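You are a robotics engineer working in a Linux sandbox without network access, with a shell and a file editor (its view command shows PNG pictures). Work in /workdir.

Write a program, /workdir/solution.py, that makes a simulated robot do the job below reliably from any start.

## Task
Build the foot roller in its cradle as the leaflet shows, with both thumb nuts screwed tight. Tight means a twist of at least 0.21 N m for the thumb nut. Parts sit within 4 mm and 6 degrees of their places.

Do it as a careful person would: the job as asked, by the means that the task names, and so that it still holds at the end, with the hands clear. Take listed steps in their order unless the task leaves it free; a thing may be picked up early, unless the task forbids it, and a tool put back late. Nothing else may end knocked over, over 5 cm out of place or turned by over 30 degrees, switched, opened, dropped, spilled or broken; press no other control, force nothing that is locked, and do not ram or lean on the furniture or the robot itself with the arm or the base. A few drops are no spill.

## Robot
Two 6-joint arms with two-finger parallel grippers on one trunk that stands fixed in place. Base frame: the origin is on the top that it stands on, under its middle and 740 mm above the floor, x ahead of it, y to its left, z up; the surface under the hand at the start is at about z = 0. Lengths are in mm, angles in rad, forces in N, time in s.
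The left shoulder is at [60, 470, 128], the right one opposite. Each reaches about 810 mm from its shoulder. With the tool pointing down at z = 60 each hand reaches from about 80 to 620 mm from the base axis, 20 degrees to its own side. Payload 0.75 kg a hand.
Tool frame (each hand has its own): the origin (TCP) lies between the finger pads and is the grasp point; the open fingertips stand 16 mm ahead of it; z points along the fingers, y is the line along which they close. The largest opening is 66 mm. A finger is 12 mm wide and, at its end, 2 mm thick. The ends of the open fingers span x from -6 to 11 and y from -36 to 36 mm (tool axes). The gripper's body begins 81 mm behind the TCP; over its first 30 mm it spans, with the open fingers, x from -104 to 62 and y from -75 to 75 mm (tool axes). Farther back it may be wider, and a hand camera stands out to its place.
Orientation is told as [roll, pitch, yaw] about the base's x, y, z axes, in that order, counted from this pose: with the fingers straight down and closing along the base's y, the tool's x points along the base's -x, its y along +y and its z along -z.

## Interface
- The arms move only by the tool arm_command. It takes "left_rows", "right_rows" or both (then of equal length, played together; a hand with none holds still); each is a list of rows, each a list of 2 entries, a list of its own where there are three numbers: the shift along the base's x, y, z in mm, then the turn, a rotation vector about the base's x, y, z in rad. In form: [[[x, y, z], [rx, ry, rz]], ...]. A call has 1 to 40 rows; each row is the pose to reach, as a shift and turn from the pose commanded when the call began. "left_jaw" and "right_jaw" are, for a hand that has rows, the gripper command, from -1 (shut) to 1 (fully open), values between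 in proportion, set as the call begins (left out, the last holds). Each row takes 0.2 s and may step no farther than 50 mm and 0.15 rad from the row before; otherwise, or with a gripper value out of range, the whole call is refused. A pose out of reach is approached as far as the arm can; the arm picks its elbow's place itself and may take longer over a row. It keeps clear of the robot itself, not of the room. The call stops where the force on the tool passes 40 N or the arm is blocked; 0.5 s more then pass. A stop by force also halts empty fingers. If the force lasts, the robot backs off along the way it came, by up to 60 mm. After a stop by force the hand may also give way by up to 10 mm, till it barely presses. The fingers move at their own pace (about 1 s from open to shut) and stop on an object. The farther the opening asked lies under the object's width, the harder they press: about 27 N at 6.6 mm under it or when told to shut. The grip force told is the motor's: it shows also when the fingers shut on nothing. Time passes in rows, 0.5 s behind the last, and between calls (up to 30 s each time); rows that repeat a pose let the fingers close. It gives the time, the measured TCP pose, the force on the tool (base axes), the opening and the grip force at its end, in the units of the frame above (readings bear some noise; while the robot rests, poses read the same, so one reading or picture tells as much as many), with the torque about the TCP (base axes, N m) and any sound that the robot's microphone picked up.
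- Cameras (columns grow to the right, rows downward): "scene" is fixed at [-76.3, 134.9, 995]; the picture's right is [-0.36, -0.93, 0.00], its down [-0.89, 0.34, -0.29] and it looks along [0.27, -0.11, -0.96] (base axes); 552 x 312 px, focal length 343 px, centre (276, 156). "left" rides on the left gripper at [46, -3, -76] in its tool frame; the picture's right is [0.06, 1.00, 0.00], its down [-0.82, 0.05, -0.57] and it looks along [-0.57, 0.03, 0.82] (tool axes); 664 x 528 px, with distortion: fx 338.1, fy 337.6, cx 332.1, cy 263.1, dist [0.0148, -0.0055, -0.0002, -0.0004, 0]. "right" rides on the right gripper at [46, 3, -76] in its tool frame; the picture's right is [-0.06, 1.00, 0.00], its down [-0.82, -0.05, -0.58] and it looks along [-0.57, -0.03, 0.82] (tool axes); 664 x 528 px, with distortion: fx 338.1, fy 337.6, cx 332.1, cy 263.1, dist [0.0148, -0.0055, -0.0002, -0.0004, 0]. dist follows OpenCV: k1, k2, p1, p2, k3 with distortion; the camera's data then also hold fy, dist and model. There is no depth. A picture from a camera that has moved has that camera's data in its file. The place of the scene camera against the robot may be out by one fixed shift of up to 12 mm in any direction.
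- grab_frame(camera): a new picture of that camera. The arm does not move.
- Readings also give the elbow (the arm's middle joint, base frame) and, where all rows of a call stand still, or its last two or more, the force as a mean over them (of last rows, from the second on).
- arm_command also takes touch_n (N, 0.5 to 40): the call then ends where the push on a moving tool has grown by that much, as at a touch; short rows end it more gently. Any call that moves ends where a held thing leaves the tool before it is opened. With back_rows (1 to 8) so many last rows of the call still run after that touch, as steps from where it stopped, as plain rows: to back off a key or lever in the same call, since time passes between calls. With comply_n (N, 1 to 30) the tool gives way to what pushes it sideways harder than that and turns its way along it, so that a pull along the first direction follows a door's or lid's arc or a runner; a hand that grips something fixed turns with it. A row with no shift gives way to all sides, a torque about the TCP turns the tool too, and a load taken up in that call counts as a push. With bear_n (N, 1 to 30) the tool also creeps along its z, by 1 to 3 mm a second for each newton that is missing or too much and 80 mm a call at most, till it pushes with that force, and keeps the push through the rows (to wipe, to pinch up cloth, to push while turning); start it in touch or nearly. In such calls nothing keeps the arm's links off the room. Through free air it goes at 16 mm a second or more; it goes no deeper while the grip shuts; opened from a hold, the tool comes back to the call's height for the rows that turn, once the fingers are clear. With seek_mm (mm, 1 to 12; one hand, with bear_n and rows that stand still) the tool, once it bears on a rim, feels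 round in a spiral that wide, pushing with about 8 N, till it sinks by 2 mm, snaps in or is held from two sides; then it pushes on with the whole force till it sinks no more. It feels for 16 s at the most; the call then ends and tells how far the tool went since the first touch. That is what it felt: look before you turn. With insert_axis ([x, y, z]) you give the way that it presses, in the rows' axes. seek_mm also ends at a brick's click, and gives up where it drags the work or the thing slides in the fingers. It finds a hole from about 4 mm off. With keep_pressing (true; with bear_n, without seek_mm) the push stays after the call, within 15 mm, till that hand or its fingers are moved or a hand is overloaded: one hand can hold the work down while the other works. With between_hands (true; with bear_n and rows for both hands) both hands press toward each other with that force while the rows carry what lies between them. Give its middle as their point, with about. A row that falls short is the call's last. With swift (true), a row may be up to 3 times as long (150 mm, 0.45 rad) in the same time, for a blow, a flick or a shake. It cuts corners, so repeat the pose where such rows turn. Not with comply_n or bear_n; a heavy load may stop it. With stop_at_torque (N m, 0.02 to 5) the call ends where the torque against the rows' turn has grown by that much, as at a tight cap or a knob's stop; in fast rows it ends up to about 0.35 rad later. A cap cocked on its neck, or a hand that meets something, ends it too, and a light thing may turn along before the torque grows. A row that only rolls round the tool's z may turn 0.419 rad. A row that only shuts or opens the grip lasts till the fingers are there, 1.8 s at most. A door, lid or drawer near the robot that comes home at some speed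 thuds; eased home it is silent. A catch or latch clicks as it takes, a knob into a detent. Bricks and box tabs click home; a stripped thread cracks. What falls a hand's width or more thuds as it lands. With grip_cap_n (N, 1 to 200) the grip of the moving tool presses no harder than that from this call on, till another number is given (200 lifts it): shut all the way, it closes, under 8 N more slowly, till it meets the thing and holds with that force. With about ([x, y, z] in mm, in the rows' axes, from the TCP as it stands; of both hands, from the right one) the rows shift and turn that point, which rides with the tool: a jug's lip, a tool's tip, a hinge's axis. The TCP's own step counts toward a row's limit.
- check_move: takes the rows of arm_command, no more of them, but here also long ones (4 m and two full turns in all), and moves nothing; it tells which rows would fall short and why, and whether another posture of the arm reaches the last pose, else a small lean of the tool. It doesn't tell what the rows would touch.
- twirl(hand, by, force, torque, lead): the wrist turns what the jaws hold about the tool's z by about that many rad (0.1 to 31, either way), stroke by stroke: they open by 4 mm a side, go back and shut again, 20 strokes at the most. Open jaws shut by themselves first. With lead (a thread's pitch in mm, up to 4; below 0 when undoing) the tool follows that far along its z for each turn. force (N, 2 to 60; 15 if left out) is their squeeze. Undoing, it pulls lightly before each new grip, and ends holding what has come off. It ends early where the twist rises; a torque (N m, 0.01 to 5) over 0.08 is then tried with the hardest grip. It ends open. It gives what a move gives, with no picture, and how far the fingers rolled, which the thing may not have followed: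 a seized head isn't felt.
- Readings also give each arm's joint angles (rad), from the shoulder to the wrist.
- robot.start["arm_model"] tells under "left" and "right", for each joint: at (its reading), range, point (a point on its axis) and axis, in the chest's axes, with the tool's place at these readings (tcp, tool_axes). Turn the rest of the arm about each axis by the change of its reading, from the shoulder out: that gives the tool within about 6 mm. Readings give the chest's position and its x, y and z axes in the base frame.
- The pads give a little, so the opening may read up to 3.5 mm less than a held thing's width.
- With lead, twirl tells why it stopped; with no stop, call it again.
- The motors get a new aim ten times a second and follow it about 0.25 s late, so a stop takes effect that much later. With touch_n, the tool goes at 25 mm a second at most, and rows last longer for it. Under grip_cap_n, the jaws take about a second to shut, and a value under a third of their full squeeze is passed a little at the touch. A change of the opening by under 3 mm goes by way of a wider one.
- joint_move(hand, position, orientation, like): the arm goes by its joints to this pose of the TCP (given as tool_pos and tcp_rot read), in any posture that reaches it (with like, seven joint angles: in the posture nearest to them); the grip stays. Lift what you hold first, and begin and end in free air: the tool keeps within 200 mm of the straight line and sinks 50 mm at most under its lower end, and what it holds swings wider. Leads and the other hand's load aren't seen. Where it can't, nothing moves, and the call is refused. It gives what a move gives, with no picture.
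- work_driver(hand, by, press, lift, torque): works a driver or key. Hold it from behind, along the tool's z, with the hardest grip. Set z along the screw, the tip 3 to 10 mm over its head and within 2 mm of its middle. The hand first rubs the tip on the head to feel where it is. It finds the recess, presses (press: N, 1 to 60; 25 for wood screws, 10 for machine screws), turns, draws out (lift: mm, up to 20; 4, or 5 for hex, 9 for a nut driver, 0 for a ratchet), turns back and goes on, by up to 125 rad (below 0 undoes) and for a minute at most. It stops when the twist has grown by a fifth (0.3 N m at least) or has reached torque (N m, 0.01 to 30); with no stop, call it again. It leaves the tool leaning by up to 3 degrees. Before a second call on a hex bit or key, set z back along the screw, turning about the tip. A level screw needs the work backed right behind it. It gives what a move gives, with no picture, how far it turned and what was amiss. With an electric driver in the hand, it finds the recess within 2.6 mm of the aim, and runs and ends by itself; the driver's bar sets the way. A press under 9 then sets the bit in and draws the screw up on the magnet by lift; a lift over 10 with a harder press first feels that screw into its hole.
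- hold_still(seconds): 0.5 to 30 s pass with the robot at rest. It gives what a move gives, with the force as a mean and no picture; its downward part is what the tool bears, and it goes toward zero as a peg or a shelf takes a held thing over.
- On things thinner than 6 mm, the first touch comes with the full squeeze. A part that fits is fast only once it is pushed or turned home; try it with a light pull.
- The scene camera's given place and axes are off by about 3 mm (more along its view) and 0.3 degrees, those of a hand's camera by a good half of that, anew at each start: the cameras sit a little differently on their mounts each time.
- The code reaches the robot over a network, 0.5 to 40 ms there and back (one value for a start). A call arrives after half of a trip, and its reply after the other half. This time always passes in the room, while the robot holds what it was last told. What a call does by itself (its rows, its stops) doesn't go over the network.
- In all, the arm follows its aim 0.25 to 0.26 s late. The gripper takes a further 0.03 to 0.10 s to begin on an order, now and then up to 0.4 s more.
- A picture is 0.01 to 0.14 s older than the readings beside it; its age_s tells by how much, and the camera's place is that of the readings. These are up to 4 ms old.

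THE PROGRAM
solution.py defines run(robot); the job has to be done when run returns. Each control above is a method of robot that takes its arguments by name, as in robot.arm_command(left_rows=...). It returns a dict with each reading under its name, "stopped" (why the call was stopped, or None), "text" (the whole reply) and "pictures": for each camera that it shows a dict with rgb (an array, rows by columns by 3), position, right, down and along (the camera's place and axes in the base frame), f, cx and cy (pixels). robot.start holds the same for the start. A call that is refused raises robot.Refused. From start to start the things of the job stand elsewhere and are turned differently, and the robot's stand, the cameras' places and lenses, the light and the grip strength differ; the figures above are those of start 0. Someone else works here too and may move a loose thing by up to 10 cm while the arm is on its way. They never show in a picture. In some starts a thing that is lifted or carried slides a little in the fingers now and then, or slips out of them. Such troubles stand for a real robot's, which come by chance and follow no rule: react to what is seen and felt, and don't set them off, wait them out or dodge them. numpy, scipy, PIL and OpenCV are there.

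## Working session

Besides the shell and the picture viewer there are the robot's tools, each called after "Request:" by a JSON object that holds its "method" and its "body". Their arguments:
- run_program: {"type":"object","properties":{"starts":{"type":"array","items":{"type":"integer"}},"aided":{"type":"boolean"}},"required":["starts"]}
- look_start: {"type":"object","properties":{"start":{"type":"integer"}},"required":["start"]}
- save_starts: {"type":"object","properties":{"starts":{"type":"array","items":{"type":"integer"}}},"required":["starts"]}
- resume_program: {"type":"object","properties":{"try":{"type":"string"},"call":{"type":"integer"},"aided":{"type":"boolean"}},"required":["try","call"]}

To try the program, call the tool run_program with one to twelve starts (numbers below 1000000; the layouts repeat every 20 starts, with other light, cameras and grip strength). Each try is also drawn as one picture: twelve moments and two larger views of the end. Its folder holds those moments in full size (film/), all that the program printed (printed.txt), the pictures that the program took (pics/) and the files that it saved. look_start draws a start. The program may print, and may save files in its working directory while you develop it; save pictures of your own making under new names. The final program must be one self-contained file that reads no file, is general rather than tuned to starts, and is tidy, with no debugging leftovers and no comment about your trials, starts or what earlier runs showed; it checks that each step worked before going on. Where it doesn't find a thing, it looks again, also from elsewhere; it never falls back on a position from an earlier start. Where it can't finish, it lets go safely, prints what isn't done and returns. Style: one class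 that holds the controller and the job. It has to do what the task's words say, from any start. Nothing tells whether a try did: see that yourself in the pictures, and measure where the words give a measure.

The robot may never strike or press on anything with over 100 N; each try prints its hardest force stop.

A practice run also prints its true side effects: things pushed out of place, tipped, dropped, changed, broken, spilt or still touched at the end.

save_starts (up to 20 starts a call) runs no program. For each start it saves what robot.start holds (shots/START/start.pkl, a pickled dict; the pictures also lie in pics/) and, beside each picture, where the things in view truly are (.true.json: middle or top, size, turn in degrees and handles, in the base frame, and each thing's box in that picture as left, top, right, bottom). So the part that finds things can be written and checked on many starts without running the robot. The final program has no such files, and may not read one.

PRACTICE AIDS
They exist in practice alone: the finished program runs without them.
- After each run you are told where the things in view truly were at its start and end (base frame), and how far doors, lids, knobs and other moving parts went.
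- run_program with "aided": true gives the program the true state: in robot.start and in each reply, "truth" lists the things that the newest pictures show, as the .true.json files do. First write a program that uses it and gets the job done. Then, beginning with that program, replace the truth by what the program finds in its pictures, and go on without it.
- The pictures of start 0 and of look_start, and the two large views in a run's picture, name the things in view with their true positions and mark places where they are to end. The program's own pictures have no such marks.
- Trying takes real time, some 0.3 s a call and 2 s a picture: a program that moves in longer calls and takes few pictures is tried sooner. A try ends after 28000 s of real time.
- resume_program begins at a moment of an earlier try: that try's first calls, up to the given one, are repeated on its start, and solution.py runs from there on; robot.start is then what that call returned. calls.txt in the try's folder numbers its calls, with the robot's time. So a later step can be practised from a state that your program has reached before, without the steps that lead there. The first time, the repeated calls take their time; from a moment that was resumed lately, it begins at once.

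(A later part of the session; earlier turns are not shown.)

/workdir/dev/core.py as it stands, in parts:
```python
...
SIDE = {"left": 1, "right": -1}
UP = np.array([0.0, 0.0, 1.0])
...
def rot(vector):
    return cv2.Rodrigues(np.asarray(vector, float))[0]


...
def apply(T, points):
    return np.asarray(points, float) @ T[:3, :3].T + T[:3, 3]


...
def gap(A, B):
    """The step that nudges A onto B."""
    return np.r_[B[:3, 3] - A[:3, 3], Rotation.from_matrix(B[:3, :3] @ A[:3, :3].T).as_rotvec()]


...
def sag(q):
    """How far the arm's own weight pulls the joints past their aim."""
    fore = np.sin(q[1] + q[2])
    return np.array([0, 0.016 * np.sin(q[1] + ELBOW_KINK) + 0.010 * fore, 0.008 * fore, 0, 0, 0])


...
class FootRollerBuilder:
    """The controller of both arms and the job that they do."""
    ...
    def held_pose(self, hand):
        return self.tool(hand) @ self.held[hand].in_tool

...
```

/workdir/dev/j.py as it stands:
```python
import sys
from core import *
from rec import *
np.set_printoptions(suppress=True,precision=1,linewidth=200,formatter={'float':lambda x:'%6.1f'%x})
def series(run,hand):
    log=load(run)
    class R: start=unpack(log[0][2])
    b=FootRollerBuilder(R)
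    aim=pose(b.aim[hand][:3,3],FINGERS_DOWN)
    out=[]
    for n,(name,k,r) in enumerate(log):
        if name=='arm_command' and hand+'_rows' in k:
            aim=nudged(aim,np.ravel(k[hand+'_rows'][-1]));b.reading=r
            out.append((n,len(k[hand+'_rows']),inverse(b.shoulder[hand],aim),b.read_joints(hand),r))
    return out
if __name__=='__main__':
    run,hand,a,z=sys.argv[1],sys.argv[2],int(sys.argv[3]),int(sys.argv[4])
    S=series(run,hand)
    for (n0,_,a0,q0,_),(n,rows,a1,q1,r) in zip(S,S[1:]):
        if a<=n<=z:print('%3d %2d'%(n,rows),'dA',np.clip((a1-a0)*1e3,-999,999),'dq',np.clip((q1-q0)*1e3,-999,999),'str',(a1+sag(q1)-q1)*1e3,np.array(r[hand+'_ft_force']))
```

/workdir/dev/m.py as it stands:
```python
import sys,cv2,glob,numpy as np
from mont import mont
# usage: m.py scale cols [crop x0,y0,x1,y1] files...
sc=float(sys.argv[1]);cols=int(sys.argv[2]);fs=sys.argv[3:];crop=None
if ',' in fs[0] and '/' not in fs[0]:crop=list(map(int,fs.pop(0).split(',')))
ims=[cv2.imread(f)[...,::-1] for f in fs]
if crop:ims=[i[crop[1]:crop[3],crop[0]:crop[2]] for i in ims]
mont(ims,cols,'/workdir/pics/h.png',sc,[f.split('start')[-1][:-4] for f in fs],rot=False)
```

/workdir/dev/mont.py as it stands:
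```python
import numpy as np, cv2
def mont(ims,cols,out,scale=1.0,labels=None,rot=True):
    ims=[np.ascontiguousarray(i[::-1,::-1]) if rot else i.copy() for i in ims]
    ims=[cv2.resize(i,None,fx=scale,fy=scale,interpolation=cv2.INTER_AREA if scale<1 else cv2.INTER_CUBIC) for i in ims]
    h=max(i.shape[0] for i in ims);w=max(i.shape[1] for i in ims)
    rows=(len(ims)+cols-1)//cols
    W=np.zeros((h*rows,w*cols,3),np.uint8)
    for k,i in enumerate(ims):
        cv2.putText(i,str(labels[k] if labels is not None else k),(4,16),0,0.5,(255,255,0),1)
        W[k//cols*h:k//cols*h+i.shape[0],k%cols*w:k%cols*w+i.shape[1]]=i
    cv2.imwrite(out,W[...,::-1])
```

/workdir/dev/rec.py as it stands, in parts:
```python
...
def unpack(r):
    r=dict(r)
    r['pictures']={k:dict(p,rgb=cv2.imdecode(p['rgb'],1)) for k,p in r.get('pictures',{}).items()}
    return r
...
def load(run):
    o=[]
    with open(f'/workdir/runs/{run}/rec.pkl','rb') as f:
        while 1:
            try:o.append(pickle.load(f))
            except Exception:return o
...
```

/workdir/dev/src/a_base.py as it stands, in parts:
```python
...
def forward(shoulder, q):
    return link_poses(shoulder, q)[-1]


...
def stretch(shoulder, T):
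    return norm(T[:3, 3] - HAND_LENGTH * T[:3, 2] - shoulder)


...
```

```bash
cd /workdir/dev; cat > t16.py <<'EOF'
import pickle
from core import *
from rec import *
np.set_printoptions(precision=1,suppress=True)
L=load('009_start4')
for n in(57,58):print(L[n][2]['stopped'],L[n][2]['right_opening'],L[n][2]['right_tool_pos'],[l for l in L[n][2]['text'].split('\n') if not l.startswith(('left','right','chest'))])
for s in (0,2):
  L=load(f'009_start{s}')
  class R: start=unpack(L[0][2])
  b=FootRollerBuilder(R);b.__dict__.update(pickle.load(open(f'/workdir/runs/009_start{s}/state_{len(L)-1}.pkl','rb')))
  F=[t for t in L[-1][2]['truth'] if t['name']=='roller frame'][0]['centre']
  for n in list(range(52,72))+list(range(72,len(L),9)):
    name,k,r=L[n]
    if name!='arm_command':continue
    b.reading=r;P=b.held_pose('left');c=apply(P,62.5*UP)-b.frame[:3,3]
    t=min([t for t in r['truth'] if t['name']=='axle'],key=lambda t:t['centre'][1])
    print(n,c,np.array(t['centre'])-[F[0],F[1],0]-c,t['tilt'],t['foot_top_z'],P[:2,2]*57.3,r['left_ft_force'],r['left_opening'])
EOF
python t16.py; grep -v "steer" ../runs/009_start2/log.txt | sed -n 3,14p | cut -c1-200| sed 's/\.0\([],]\)/\1/g; s/  */ /g';  python m.py 0.55 2 ../runs/009_start{0,2}/v*sight.jpg
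```

```text
None 47.8 [379.2, -120.9, 61.5] ['time: 104.4', 'hardest press of base, trunk or arm so far: 32 N']
stopped in row 7 (right hand): the held thing left the tool; the commanded pose is now the measured one 0.0 [379.7, -115.2, 192.0] ['time: 106.2', 'hardest press of base, trunk or arm so far: 32 N', 'stopped in row 7 (right hand): the held thing left the tool; the commanded pose is now the measured one']
52 [ -0.6 -43.5 103.5] [-0.4 -0.5 -0.5] 0 [40.0, 166.0] [0.1 0.2] [-5.4, 11.3, -3.2] 10.8
54 [  0.8 -47.  104.2] [-0.8 -0.  -0.2] 0 [41.0, 166.0] [-0.   0.6] [-1.5, 3.9, -0.7] 10.8
55 [  0.9 -47.4  95.5] [-0.9 -0.6 -0.5] 0 [32.0, 158.0] [-0.   0.6] [4.2, -7.5, 1.7] 10.8
56 [  0.9 -47.2  95.2] [-0.9 -0.8 -0.2] 0 [32.0, 157.0] [-0.   0.4] [3.0, -7.0, 2.6] 10.8
57 [  1.3 -45.1  87.4] [-1.3 -0.9 -0.4] 1 [24.0, 150.0] [ 0.2 -0.6] [-0.9, -0.2, 1.7] 10.8
58 [  0.1 -44.3  93.5] [-0.1 -0.7 -0.5] 0 [30.0, 156.0] [ 0.2 -0.3] [0.3, -0.4, -3.4] 10.8
59 [  0.8 -45.6  95.4] [-0.8 -1.4 -0.4] 1 [32.0, 157.0] [ 0.1 -0. ] [-0.1, 1.1, -3.3] 10.8
60 [  2.1 -48.3  95.8] [-1.1 -0.7 -0.8] 1 [32.0, 158.0] [-0.3  0.7] [4.1, -6.8, -0.2] 10.8
61 [  0.8 -47.3  96.5] [-0.8 -0.7 -0.5] 1 [33.0, 159.0] [0.1 0.5] [2.1, -0.7, -2.2] 10.8
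62 [ -0.2 -48.   89.5] [-0.8 -1.  -0.5] 1 [26.0, 151.0] [0.4 0. ] [-1.5, 2.9, 5.0] 10.8
63 [  0.8 -46.6  96.9] [-0.8 -1.4 -0.9] 1 [33.0, 159.0] [-0.   0.2] [5.1, -11.5, 2.0] 10.8
64 [  1.  -46.9  97.1] [-1.  -1.1 -1.1] 1 [34.0, 159.0] [-0.1  0.3] [4.7, -10.7, 1.3] 10.8
65 [  0.9 -47.1  89.3] [-0.9 -0.9 -0.3] 1 [26.0, 151.0] [ 0.2 -0.3] [0.3, -0.4, 5.6] 10.8
66 [  0.3 -44.8  93.6] [-0.3 -1.2 -0.6] 1 [30.0, 156.0] [ 0.2 -0.3] [1.9, -5.9, -0.6] 10.8
67 [ -0.1 -46.3  94.2] [-0.9 -1.7 -1.2] 1 [31.0, 156.0] [0.3 0. ] [2.6, -7.4, 0.6] 10.8
68 [ -0.1 -46.5  94.4] [-0.9 -1.5 -0.4] 1 [31.0, 156.0] [0.3 0.1] [3.6, -7.3, 1.0] 10.8
69 [  1.5 -46.7  96.5] [-0.5 -1.3 -0.5] 2 [33.0, 159.0] [-0.3  0.4] [0.1, -1.3, -2.4] 10.8
70 [  1.3 -46.2  96.6] [-0.3 -1.8 -0.6] 2 [33.0, 159.0] [-0.3  0.3] [-0.4, 1.2, -2.3] 10.8
71 [  1.3 -46.2  96.7] [-0.3 -1.8 -0.7] 2 [33.0, 159.0] [-0.3  0.3] [-0.8, 1.9, -3.4] 10.8
72 [  0.3 -46.1  97. ] [-0.3 -1.9 -1. ] 2 [33.0, 159.0] [-0.   0.3] [-0.3, 1.2, -2.3] 10.8
81 [ -0.3 -46.1  99.8] [-0.7 -0.9 -0.8] 2 [36.0, 162.0] [0.1 0.4] [1.5, -2.3, -0.3] 10.8
90 [ -0.2 -44.6  93.6] [-0.8 -2.4 -0.6] 3 [30.0, 156.0] [ 0.3 -0.4] [0.6, -0.7, -2.5] 10.7
99 [  1.  -45.9  97.1] [-1.  -2.1 -0.1] 3 [34.0, 160.0] [-0.1  0.3] [1.3, -0.4, -2.1] 10.9
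108 [  0.4 -45.2  95.1] [-0.4 -2.8 -0.1] 2 [32.0, 158.0] [ 0.2 -0.1] [3.7, -8.8, -0.3] 10.9
117 [  0.8 -45.7  95.5] [-0.8 -2.3 -0.5] 3 [32.0, 158.0] [0.1 0.1] [3.5, -8.2, -0.1] 10.9
126 [ -2.5 -46.1  98.4] [-0.5 -2.9 -0.4] 3 [35.0, 161.0] [0.7 0.4] [-1.8, 2.7, -2.7] 10.9
52 [119.  290.   70.1] [  4.  -91.   -1.1] 0 [6.0, 131.0] [-0.4  0.5] [0.2, -1.2, 1.6] 32.2
53 [118.4 290.   67.9] [  4.6 -91.    1.1] 0 [6.0, 131.0] [-0.1  0.4] [-1.6, 1.0, 2.4] 10.8
54 [117.9 291.7 112.6] [  4.1 -91.7 -43.6] 0 [6.0, 131.0] [-0.4  0.4] [0.1, 0.4, -3.6] 10.8
55 [  2.3 -45.  103.9] [-0.3 -1.  -0.9] 1 [41.0, 166.0] [-0.7  1.3] [-6.7, 10.8, -2.4] 10.8
57 [  2.5 -45.2 100.7] [-0.5 -0.8 -0.7] 0 [37.0, 163.0] [ 0.1 -0.2] [-5.6, 10.7, -3.2] 10.8
58 [  1.6 -45.4  89.5] [-0.6 -0.6 -0.5] 1 [26.0, 152.0] [ 0.3 -0.8] [8.0, -12.9, 2.3] 10.8
59 [  1.5 -45.6  90.4] [-0.5 -0.4 -0.4] 1 [27.0, 153.0] [ 0.3 -0.7] [7.4, -12.7, 2.1] 10.8
60 [  0.9 -45.5  90.7] [-0.9 -0.5 -0.7] 1 [27.0, 153.0] [ 0.3 -0.7] [7.3, -13.2, 2.3] 10.8
61 [  0.4 -45.   90.7] [-0.4 -1.  -0.7] 1 [27.0, 153.0] [ 0.4 -0.8] [2.0, -2.2, -2.3] 10.8
62 [ -0.6 -46.3  91.4] [-0.4 -0.7 -0.4] 1 [28.0, 154.0] [ 0.5 -0.2] [-1.7, 3.3, -3.4] 10.8
63 [ -0.2 -46.6  94.2] [-0.8 -0.4 -0.2] 0 [31.0, 156.0] [0.3 0.1] [-2.5, 5.5, -3.1] 10.8
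64 [  0.5 -46.3  96.3] [-0.5 -0.7 -0.3] 0 [33.0, 158.0] [0.2 0.1] [-4.1, 6.4, -4.1] 10.8
65 [  1.3 -46.5  86.9] [-0.3 -0.5  0.1] 0 [24.0, 149.0] [ 0.1 -0.4] [-1.6, 4.6, -0.3] 10.8
66 [  0.8 -46.9  97.4] [-0.8 -0.1 -0.4] 0 [34.0, 159.0] [-0.1  0.2] [6.0, -10.6, 2.1] 10.8
67 [  1.1 -47.   87.9] [-0.1 -0.  -0.9] 0 [25.0, 150.0] [ 0.1 -0.2] [1.0, -0.3, 3.2] 10.8
68 [  1.5 -47.7  95.7] [-0.5 -0.3 -0.7] 0 [32.0, 158.0] [-0.1  0.4] [7.3, -13.0, 2.0] 10.8
69 [  1.1 -46.9  95.5] [-0.1 -0.1 -0.5] 0 [32.0, 158.0] [-0.1  0.5] [7.2, -13.0, 2.9] 10.8
70 [ -0.1 -45.   99.6] [-0.9 -0.  -0.6] 0 [36.0, 161.0] [0.1 0.2] [3.7, -8.0, 0.8] 10.8
71 [ -0.  -45.4  99.9] [-1.  -0.6 -0.9] 0 [37.0, 162.0] [0.  0.3] [-2.3, 4.0, -3.0] 10.8
72 [  0.3 -47.5  99.2] [-0.3 -0.5 -0.2] 0 [36.0, 161.0] [-0.1  0.7] [1.9, -3.1, -0.8] 10.8
81 [  0.  -46.7  92.5] [-1.  -0.3 -0.5] 0 [29.0, 155.0] [0.2 0.3] [0.4, -1.1, 1.8] 10.8
90 [  0.4 -47.2 103.2] [-0.4 -0.8 -0.2] 1 [40.0, 165.0] [-0.2  0.8] [5.9, -10.4, 1.8] 10.8
99 [  1.1 -46.3 101.5] [-0.1 -0.7 -0.5] 1 [38.0, 164.0] [-0.2  0.7] [8.4, -12.6, 3.1] 10.8
108 [  0.9 -45.6  97.9] [ 0.1 -0.4 -0.9] 0 [35.0, 160.0] [0.  0.5] [4.3, -7.1, 0.0] 10.8
117 [  2.8 -45.9 103.7] [ 0.2 -1.1 -0.7] 1 [40.0, 166.0] [-0.5  0.6] [-4.9, 9.1, -2.3] 10.8
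126 [  1.7 -45.1  95.9] [-0.7  0.1 -0.9] 1 [32.0, 158.0] [-0.  -0.1] [2.3, -2.9, -1.2] 10.8
135 [ -0.1 -48.2 105. ] [-0.9  0.2 -1. ] 1 [41.0, 167.0] [0.1 1.1] [4.3, -7.3, 1.8] 10.8
144 [  0.4 -45.4  97.4] [-0.4 -0.6 -0.4] 0 [34.0, 160.0] [0.  0.2] [-1.0, 0.4, -3.1] 10.8
153 [  1.5 -50.3  94.6] [-0.5 -0.7 -0.6] 1 [31.0, 157.0] [-0.   1.1] [7.7, -11.0, 2.7] 10.8
[44 76] PLAN axle [-46. 0. 13.] left 0.24 [447.54 272.21]
[46 93] close axle 41 0.57 [-2.35 0.61 0.05 -0. 0. -0. ] [445.19 272.82 6.11] ([449, 269, 69], -88, 0, [6, 131])
[52 98] pre-grip [ 0.51 -0.09 0.87 0. 0.01 -0. ]
[53 100] grip [ 0.15 -0.16 -1.34 0. 0.01 -0. ] 10.80 33.00 ([449, 269, 69], -88, 0, [6, 131])
[54 102] lifted 10.80 None [444.57 274.25 50.82] ([449, 270, 113], -87, 1, [51, 176])
[56 106] held 58 0.92 [ 0.63 0.39 0.61 -2.28 -6.75 0.52] [329.22 -63.16 41.62] ([332, -66, 103], -127, 1, [41, 166])
[56 106] sight 86 0.92 [0.39 0.22 0.52] [0.17 0.32 0.05]
[65 112] sunk [0. 0.] [-0.28 -0.89 -2.14] 0.01 [ -3.51 29.17 -23.29 -2.71 16.9 6.53] ([331, -67, 87], -127, 0, [24, 149])
[67 115] sunk [0. 0.5] [-1.01 -0.71 -1.1 ] 0.00 [ -0.06 33.68 -19.49 -1.64 19.49 7.08] ([331, -67, 87], -127, 0, [25, 150])
[81 126] sunk [0.25 0.5 ] [-1.2 0.39 3.51] 0.01 [ -0.55 38.51 -18.61 -0.72 8.7 7.35] ([329, -67, 92], -127, 0, [29, 155])
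[83 128] sunk [0.75 0.5 ] [ 0.63 -0.4 -0.33] 0.01 [ -0.47 32.99 -16.87 -1.51 11.86 7.36] ([330, -66, 88], -127, 1, [25, 151])
[94 137] sunk [0.5 1. ] [-0.73 1.35 -1.47] 0.01 [ -0.48 30.34 -10.26 1.72 11.31 4.71] ([329, -67, 87], -127, 1, [24, 150])
```

View /workdir/pics/h.png

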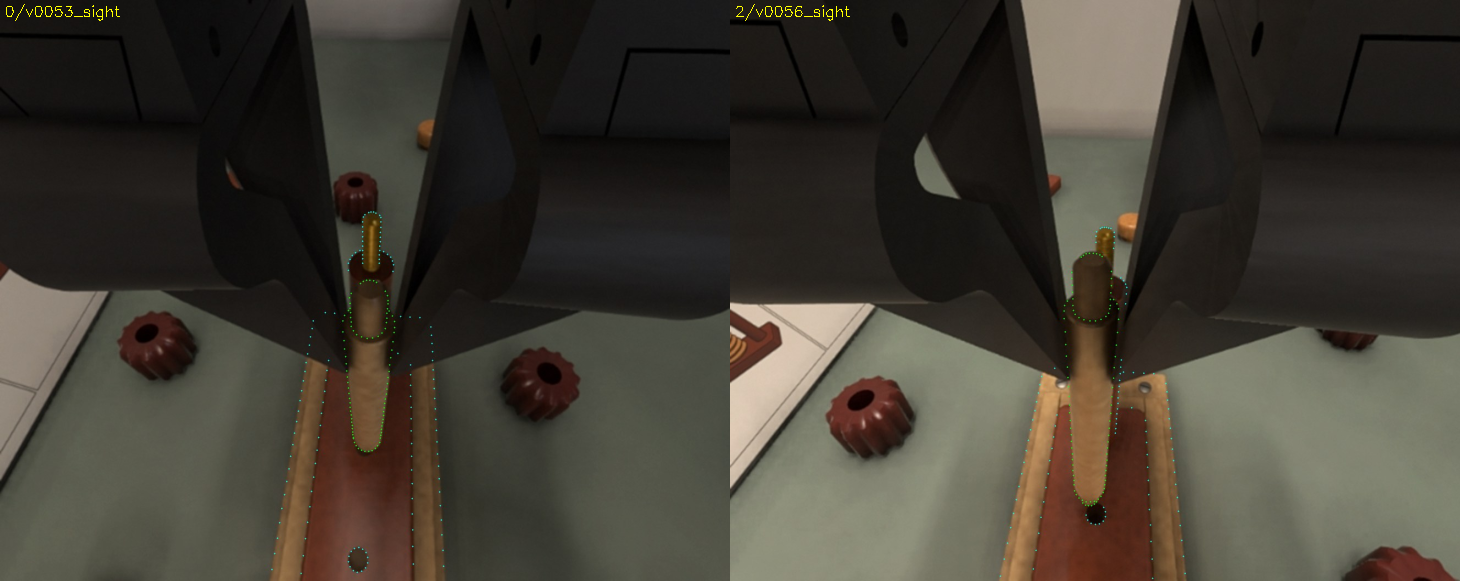

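```bash
cd /workdir/dev; cat > t17.py <<'EOF'
from j import *
import sys
for run,hand in(('009_start2','left'),):
    S=series(run,hand);sh=np.array([60,470*SIDE[hand],128.])
    for n,rows,a,q,r in S:
        if n>84 or (n<44 and n%4!=1):continue
        A,Q=forward(sh,a+sag(q)),forward(sh,q);R=rot(-q[0]*UP);g=gap(Q,A)
        print('%3d %2d'%(n,rows),'%4d'%stretch(sh,Q),R@g[:3],R@g[3:]*1e3,(a+sag(q)-q)*1e3,R@r[hand+'_ft_force'])
EOF
python t17.py
```

```text
  1  7  468 [  -3.3    1.2    3.1] [  -1.1   -1.0    3.4] [   4.9  -10.0   -0.1   -1.1    9.2    0.9] [   5.1   -1.3    2.5]
  5 14  440 [  -2.1   -0.5   -1.3] [   3.5    6.4   -3.7] [  -5.1   -4.0    8.9    3.5    1.6   -0.6] [   2.8    0.5    1.4]
  9  7  386 [  -2.7    1.2    0.2] [   1.3   -2.2    5.3] [   4.7  -10.2    6.1    1.4    1.9   -0.3] [   3.6   -0.6    2.7]
 21 11  573 [  -0.1   -1.4    4.0] [  -3.8   -6.1   12.0] [  -2.3   -4.2   -5.6   -0.8    2.3  -15.1] [   9.9    0.1    3.3]
 25 11  565 [  -1.3   -1.9    5.9] [   1.0   -8.8   -5.9] [  -3.9  -12.4    1.9    0.7    1.4    2.4] [  11.2   -0.6    2.8]
 29  9  576 [   2.9    0.9   -3.1] [  -2.2    6.0    6.2] [   2.3   18.6  -21.8   -1.5    8.4   -5.5] [ -10.4   -0.5   -3.3]
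 45 11  452 [  -0.7    0.9   -3.4] [  -1.4   13.0   10.5] [   1.7    6.3    1.3    1.2    3.7  -10.3] [   1.7   -1.9    2.6]
 47  5  430 [  -0.8    0.4   -3.8] [  -0.1   15.7    2.2] [   0.9    9.8   -2.5    1.3    8.0   -3.5] [   1.0   -0.5    2.4]
 48  1  431 [  -0.2    0.9   -2.6] [   3.3    8.3    4.7] [   0.0    6.2   -0.9    5.4    1.8   -7.2] [   0.5   -0.6    1.6]
 49  1  430 [   0.3    1.2   -2.6] [   4.2    6.2    3.1] [   0.8    6.7   -1.7    5.6    0.4   -4.6] [  -1.9   -1.4    1.7]
 50  1  430 [   0.1    0.1   -2.2] [  -2.2    8.1    6.2] [   0.6    6.6   -2.4   -0.5    3.0   -6.2] [  -1.4   -0.1    0.8]
 51  1  431 [   0.1   -0.1   -2.2] [  -1.9    5.1    7.4] [  -0.2    4.8    0.4   -0.2   -1.5   -7.6] [  -1.0    0.6    0.1]
 52  1  430 [  -0.4    0.2   -5.6] [  -1.5   16.6    5.7] [   0.6   13.6   -1.6    0.1    3.7   -6.1] [   0.6   -1.0    1.6]
 53  3  430 [  -0.1    0.4   -3.4] [   0.6   10.7    5.8] [   0.1    8.6   -1.7    2.6    2.6   -7.4] [  -1.9    0.3    2.4]
 54  8  449 [   2.3   -1.0    9.3] [  -5.0  -19.3    3.7] [  -0.6  -10.5  -13.9   -3.8    4.4   -4.5] [  -0.1    0.4   -3.6]
 55 16  591 [  -0.8   -3.6   -3.0] [  -3.8    8.3    5.1] [  -5.6    1.6    6.2   -1.2   -1.7  -11.1] [ -12.7   -0.3   -2.4]
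 57  1  598 [  -0.1   -4.0   -2.5] [  -2.8    7.4    8.9] [  -6.8    5.3   -2.2    0.6    1.0  -16.5] [ -12.1    0.6   -3.2]
 58  1  596 [  -1.7   -3.0    9.8] [  -4.4  -15.7    2.4] [  -4.0  -29.6   25.6   -3.0  -12.8   -4.7] [  15.2    0.4    2.3]
 59  1  596 [  -1.7   -2.8    9.0] [  -4.4  -13.7    2.1] [  -3.6  -26.9   22.8   -3.2  -10.7   -4.4] [  14.7   -0.0    2.1]
 60  1  596 [  -1.1   -3.0    8.9] [  -6.9  -15.7    2.2] [  -3.2  -25.0   20.2   -5.7  -12.0   -4.3] [  15.1   -0.3    2.3]
 61  1  596 [  -0.0   -3.3    9.1] [  -8.2  -21.1    2.9] [  -3.4  -24.9   20.2   -6.8  -17.6   -4.2] [   2.9    0.6   -2.3]
 62  1  594 [   0.7   -2.4    8.5] [  -2.7  -16.9    0.4] [  -3.4  -11.2   -4.9   -1.8   -1.6   -4.0] [  -3.7    0.2   -3.4]
 63  1  594 [   0.9   -1.9    5.7] [  -0.1  -13.2    2.5] [  -3.5   -7.4   -3.4    1.3   -3.6   -5.4] [  -6.0    0.6   -3.1]
 64  1  595 [   1.1   -2.0    3.6] [   0.2  -13.2    2.4] [  -3.8   -8.6    5.8    1.5  -11.4   -3.9] [  -7.6   -0.3   -4.1]
 65  1  594 [   0.5   -2.3   -6.2] [  -3.8   12.0   -0.8] [  -2.8   16.6  -11.8   -3.2    6.5   -3.9] [  -4.8    0.9   -0.3]
 66  6  595 [  -0.4    0.2   10.7] [  -2.5  -20.5    6.8] [   0.6  -24.9   14.0   -1.1  -10.8   -4.6] [  12.2   -0.1    2.1]
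 67  1  594 [  -0.5   -0.1  -10.3] [  -2.6   22.7    1.7] [   0.6   21.1   -7.9   -2.2    9.0   -3.3] [   0.8    0.7    3.2]
 68  6  594 [  -1.2   -0.1   10.6] [  -0.7  -13.8    5.7] [  -0.4  -20.2    4.4    0.8    0.7   -6.5] [  14.9   -0.2    2.0]
 69  1  593 [  -1.4   -0.3   10.6] [  -1.3   -8.8    1.6] [  -0.3  -11.3  -13.0   -0.7   14.9   -5.1] [  14.9   -0.3    2.9]
 70  1  594 [   0.1   -0.3    6.5] [  -2.4  -11.0    4.4] [  -0.1   -9.7   -1.9   -1.4   -0.4   -4.9] [   8.8   -0.8    0.8]
 71  1  594 [   0.7   -0.4    6.4] [  -2.0  -13.1    5.2] [  -0.4   -8.2   -3.9   -0.6   -2.1   -5.6] [  -4.6    0.0   -3.0]
 72  1  594 [  -0.3    0.3    7.2] [  -1.1   -9.4    3.4] [   0.6   -8.6   -6.6   -0.3    5.2   -4.0] [   3.6    0.1   -0.8]
 73  1  594 [  -1.2    0.6    7.2] [   0.8   -6.4    3.1] [   0.5  -11.4   -2.1    1.5    6.5   -3.7] [  13.6    0.3    1.9]
 74  1  594 [   0.5    0.5    7.4] [   2.5  -12.4    5.7] [  -0.4   -7.6   -9.0    3.9    3.1   -6.3] [  -1.1    0.1   -1.3]
 75  1  594 [   1.6    0.3    5.2] [  -0.4  -15.4    6.6] [   0.2   -6.6   -2.6    1.0   -7.3   -5.1] [  -5.2   -0.1   -2.8]
 76  1  594 [  -0.3    0.0    8.3] [  -0.6  -11.5    3.7] [  -0.1  -10.4   -6.9    0.4    4.9   -4.9] [  14.8    0.4    2.5]
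 77  1  594 [  -1.3   -0.2    8.1] [  -1.6   -6.5    2.5] [  -0.1  -10.4   -6.9   -0.8   10.0   -4.9] [  14.2   -1.1    2.9]
 78  1  593 [  -0.0   -0.6    8.4] [  -3.1  -10.0    2.2] [  -0.2   -5.5  -16.0   -2.3   10.7   -5.1] [   8.7    0.4    1.3]
 79  1  594 [   1.2   -0.5    7.9] [  -4.7  -17.1    5.0] [   0.3   -8.7   -7.4   -3.6   -2.1   -5.2] [  -4.7   -0.5   -3.6]
 80  1  594 [  -0.6   -0.8    4.2] [  -4.4   -3.4    3.9] [  -0.3   -6.2   -1.3   -3.2    3.1   -5.7] [   9.0   -0.5    1.5]
 81  1  593 [   0.7   -0.2  -10.2] [  -1.6   19.3    0.9] [   0.1   25.1  -15.5   -1.2    9.3   -2.9] [   1.2   -0.2    1.8]
 82  5  595 [  -0.3   -0.2    4.4] [   0.5   -7.1    3.0] [  -0.7   -9.2    3.3    1.2   -1.8   -3.2] [  10.7    0.5    1.4]
 83  1  594 [  -0.3   -0.3   -7.5] [  -2.3   18.6    0.3] [   0.2   19.5  -13.5   -2.1   12.4   -2.8] [   2.3    0.8    2.8]
 84  6  595 [   0.6   -0.4   13.8] [  -4.5  -25.6    5.7] [   0.3  -19.7   -5.3   -3.2   -1.8   -5.9] [   5.2   -0.4   -1.9]
```

```bash
cd /workdir/dev && wc -l src/*.py && cat src/a_base.py
```

```text
  206 src/a_base.py
  358 src/b_vision.py
  104 src/c_room.py
  203 src/d_ctrl.py
  228 src/e_find.py
  180 src/f_handle.py
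   32 src/g_job.py
 1311 total
"""Builds the foot roller in its cradle: axles, rollers, beads, upper cheek, thumb nuts.

The frame in the cradle serves as a calibration target: fitting its outline in the hand
pictures tells how far each arm's joints and camera lie from their readings.  Every part is
found in pictures, looked at again before it is gripped, measured in the fingers, steered over
its place, felt into it, and checked in a picture afterwards.  Lengths are in mm, angles in rad;
poses are 4 x 4 matrices in the base frame.
"""
from types import SimpleNamespace

import cv2
import numpy as np
from numpy.linalg import inv, norm
from scipy.optimize import least_squares
from scipy.spatial.transform import Rotation

from devlog import LOG, TRUTH, SHOW, CHECKPOINT #DEV
# ---- The robot

HANDS = ("left", "right")
OTHER = {"left": "right", "right": "left"}
SIDE = {"left": 1, "right": -1}
UP = np.array([0.0, 0.0, 1.0])
FINGERS_DOWN = np.diag([-1.0, 1.0, -1.0])
UPPER_ARM, ELBOW_KINK, FOREARM, HAND_LENGTH = 305.85, 0.19595, 300.0, 199.8
WRIST_SPAN = (150.0, 594.0)     # usable distance from shoulder to wrist
FULL_OPENING = 66.0
FINGERTIP = 16.0
STICTION = np.array([7.0, 14.0, 11.0, 6.0, 6.0, 8.0]) / 1000    # a joint rests this near its aim
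TRAIL = np.array([3.5, 10.0, 6.0, 1.0, 1.5, 4.0]) / 1000        # and stops this far behind it

# ---- The kit

CRADLE_HALF, CRADLE_TOP = (134.4, 39.4), 11.3
CHEEK_HALF, CHEEK_THICK = (100.0, 24.0), 14.0
DECK = 26.0                     # top of the lower cheek
PITCH, HOLE_RADIUS = 46.0, 4.27
POST_AT, POST_RADIUS, POST_TOP = 83.4, 7.9, 125.5
STUD_RADIUS, STUD_TOP, STUD_HOLE_RADIUS = 2.8, 148.2, 3.5
AXLE_LENGTH, TENON = 125.0, 13.0
AXLE_TOP = DECK + AXLE_LENGTH - TENON
HOLDER_HALF, HOLDER_TOP, HOLDER_PITCH, HOLDER_FLOOR = (75.0, 30.0), 36.0, 45.0, 6.0
BORE_RADIUS = 6.75
LEAFLET_WIDTH, LEAFLET_HEIGHT, LEAFLET_LEAN = 420.0, 265.0, 134.0

# Colours as (log red/green, log green/blue, log green), counted from the table's.
COLOUR = {
    "cradle": (0.31, 0.25, 0.0), "cheek": (0.68, 0.22, -0.6), "post": (0.75, 0.40, -1.1),
    "stud": (0.36, 1.1, -0.3), "axle": (0.37, 0.34, -0.4), "holder": (0.40, 0.29, -0.3),
    "roller": (0.47, 0.45, -0.1), "bead": (0.64, 0.05, -1.0), "nut": (0.45, 0.42, -0.1),
    "paper": (0.15, 0.05, 0.55),
}
COLOUR_WEIGHT = np.array([1.0, 0.6, 0.2], np.float32)

# Turned parts as convex profiles of (radius, height), from the foot up.
PROFILE = {
    "roller": [[(16, 0), (18.4, 2.6), (18.4, 46.6), (16, 49.2)]],
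    "bead": [[(13.5, 0), (17.6, 4), (17.6, 28.8), (13.5, 32.8)]],
    "nut": [[(10, 0), (10, 7)], [(13, 7), (15, 9), (15, 18.5), (14.2, 20.3), (12.5, 21)]],
    "axle": [[(2.3, 0), (4, 3.5), (4, TENON)],
             [(5.4, TENON), (6, TENON + 0.6), (6, AXLE_LENGTH - TENON - 0.6),
              (5.4, AXLE_LENGTH - TENON)],
             [(4, AXLE_LENGTH - TENON), (4, AXLE_LENGTH - 3.5), (2.3, AXLE_LENGTH)]],
    "post": [[(POST_RADIUS, DECK), (POST_RADIUS, POST_TOP)]],
    "stud": [[(STUD_RADIUS, POST_TOP), (STUD_RADIUS, STUD_TOP - 1), (2.0, STUD_TOP)]],
}
HEIGHT = {kind: pieces[-1][-1][1] for kind, pieces in PROFILE.items()} | {"cheek": CHEEK_THICK}
FOOT = {kind: pieces[0][0][1] for kind, pieces in PROFILE.items()}
RADIUS = {"roller": 18.5, "bead": 18.5, "nut": 15.0, "axle": 6.0, "cheek": CHEEK_HALF[1]}
COUNT = {"axle": 3, "roller": 4, "bead": 3, "cheek": 1, "nut": 2}

# How each part is gripped: a point between the pads (tool frame) and its height on the part.
GRIP = {"axle": ((2.3, 0, 8), 98.0), "roller": ((2.3, 0, 8), 38.0), "bead": ((2.3, 0, 8), 21.0),
        "cheek": ((2.3, 0, 12), 7.0), "nut": ((0.5, 0, 8), 13.0)}

# Where a part's foot must find its way onto a peg or into a hole: (height, miss that it forgives).
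GATES = {"axle": [(DECK, 1.6)], "roller": [(AXLE_TOP, 3.5), (AXLE_TOP - TENON, 1.3)],
         "bead": [(AXLE_TOP, 3.5), (AXLE_TOP - TENON, 1.3)],
         "cheek": [(STUD_TOP, 1.1), (AXLE_TOP - 2, 1.6)], "nut": [(STUD_TOP, 1.1)]}

# From how far beyond and above its first gate the held part's place is looked at.
LOOKOUT = {"axle": (0, 16), "roller": (28, 22), "bead": (28, 22), "cheek": (0, 16), "nut": (28, 14)}
LEANS = (0.0, 0.08, 0.16, -0.1, 0.24, 0.32, -0.2, 0.4, -0.3)

# Where the left hand looks from (x, y, z, yaw, lean); the right one mirrors it.
SURVEY = [(250, 260, 280, -0.5, -0.15), (300, 330, 280, 0.1, 0.0), (200, 300, 290, -1.5, -0.2),
          (170, 290, 290, 0.0, -0.15)]
WIDER_SURVEY = [(390, 420, 270, -0.4, 0.0), (110, 260, 290, -2.2, -0.1),
                (270, 300, 290, 1.3, -0.1), (300, 420, 280, -1.4, 0.0), (210, 130, 270, 0.0, -0.1),
                (300, 170, 270, -2.6, 0.0)]
PARKED = (230, 370, 260, -0.5, 0.0)


# ---- Poses

def unit(v):
    return v / (norm(v, axis=-1, keepdims=True) + 1e-12)


def rot(vector):
    return cv2.Rodrigues(np.asarray(vector, float))[0]


def pose(position=(0, 0, 0), axes=np.eye(3)):
    T = np.eye(4)
    T[:3, :3], T[:3, 3] = axes, position
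    return T


def flat_pose(x, y, yaw=0.0, z=0.0):
    return pose((x, y, z), rot((0, 0, yaw)))


def apply(T, points):
    return np.asarray(points, float) @ T[:3, :3].T + T[:3, 3]


def shifted(T, shift):
    return pose(T[:3, 3] + shift, T[:3, :3])


def nudged(T, step, pivot=None):
    """T shifted by step[:3] and turned by step[3:] about the pivot (its own origin if None)."""
    pivot = T[:3, 3] if pivot is None else pivot
    turn = rot(step[3:])
    return pose(pivot + step[:3] + turn @ (T[:3, 3] - pivot), turn @ T[:3, :3])


def gap(A, B):
    """The step that nudges A onto B."""
    return np.r_[B[:3, 3] - A[:3, 3], Rotation.from_matrix(B[:3, :3] @ A[:3, :3].T).as_rotvec()]


def paced(corners, step):
    """Poses along the lines between corner poses, at most step apart and closer at both ends."""
    ways = [gap(a, b) for a, b in zip(corners, corners[1:])]
    ends = np.cumsum([0] + [max(norm(way[:3]) / step, norm(way[3:]) / 0.135, 1e-6) for way in ways])
    count = int(ends[-1] + 1.6)
    speeds = np.minimum(1, 0.4 + 0.4 * np.minimum(np.arange(count), np.arange(count)[::-1]))
    speeds = np.insert(speeds, count // 2, 1.0) if speeds.sum() < ends[-1] else speeds
    stops = np.interp(np.cumsum(speeds) * ends[-1] / speeds.sum(), ends, np.arange(len(ends)))
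    legs = np.minimum(stops.astype(int), len(ways) - 1)
    return [nudged(corners[leg], (stop - leg) * ways[leg]) for leg, stop in zip(legs, stops)]


def wrap(angle, period=2 * np.pi):
    return (angle + period / 2) % period - period / 2


def heading(v):
    return np.arctan2(v[1], v[0])


def tilt(T):
    return np.arccos(np.clip(T[2, 2], -1, 1))


def tool_axes(yaw, lean=0.0):
    """Fingers down, the camera looking along yaw, the fingertips swung that way by lean."""
    return rot((0, 0, yaw)) @ rot((0, -lean, 0)) @ FINGERS_DOWN


# ---- Arm kinematics (joints: waist, shoulder, elbow, forearm roll, wrist bend, hand roll)

def link_poses(shoulder, q):
    T, links = pose(shoulder), []
    for turn, length in (((0, 0, q[0]), 0), ((0, q[1] + ELBOW_KINK, 0), 0),
                         ((0, q[2] - ELBOW_KINK, 0), UPPER_ARM), ((0, 0, q[3]), FOREARM),
                         ((0, q[4], 0), 0), ((0, 0, q[5]), HAND_LENGTH)):
        T = T @ pose((0, 0, length), rot(turn))
        links.append(T)
    return links


def forward(shoulder, q):
    return link_poses(shoulder, q)[-1]


def jacobian(shoulder, q, point):
    """How a point that rides with the tool moves with each joint."""
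    return np.array([np.cross(T[:3, axis], point - T[:3, 3])
                     for T, axis in zip(link_poses(shoulder, q), (2, 1, 1, 2, 1, 2))]).T


def stretch(shoulder, T):
    return norm(T[:3, 3] - HAND_LENGTH * T[:3, 2] - shoulder)


def inverse(shoulder, T):
    """Joint angles for a tool pose, with the elbow up and the wrist bent down."""
    wrist = T[:3, 3] - HAND_LENGTH * T[:3, 2] - shoulder
    cosine = (wrist @ wrist - UPPER_ARM ** 2 - FOREARM ** 2) / (2 * UPPER_ARM * FOREARM)
    bend = np.arccos(np.clip(cosine, -1, 1))
    upper = (np.arctan2(norm(wrist[:2]), wrist[2])
             - np.arctan2(FOREARM * np.sin(bend), UPPER_ARM + FOREARM * np.cos(bend)))
    R = (rot((0, 0, heading(wrist))) @ rot((0, upper + bend, 0))).T @ T[:3, :3]
    return np.array([heading(wrist), upper - ELBOW_KINK, bend + ELBOW_KINK, heading(R[:, 2]),
                     tilt(R), np.arctan2(R[2, 1], -R[2, 0])])


def sag(q):
    """How far the arm's own weight pulls the joints past their aim."""
    fore = np.sin(q[1] + q[2])
    return np.array([0, 0.016 * np.sin(q[1] + ELBOW_KINK) + 0.010 * fore, 0.008 * fore, 0, 0, 0])
```

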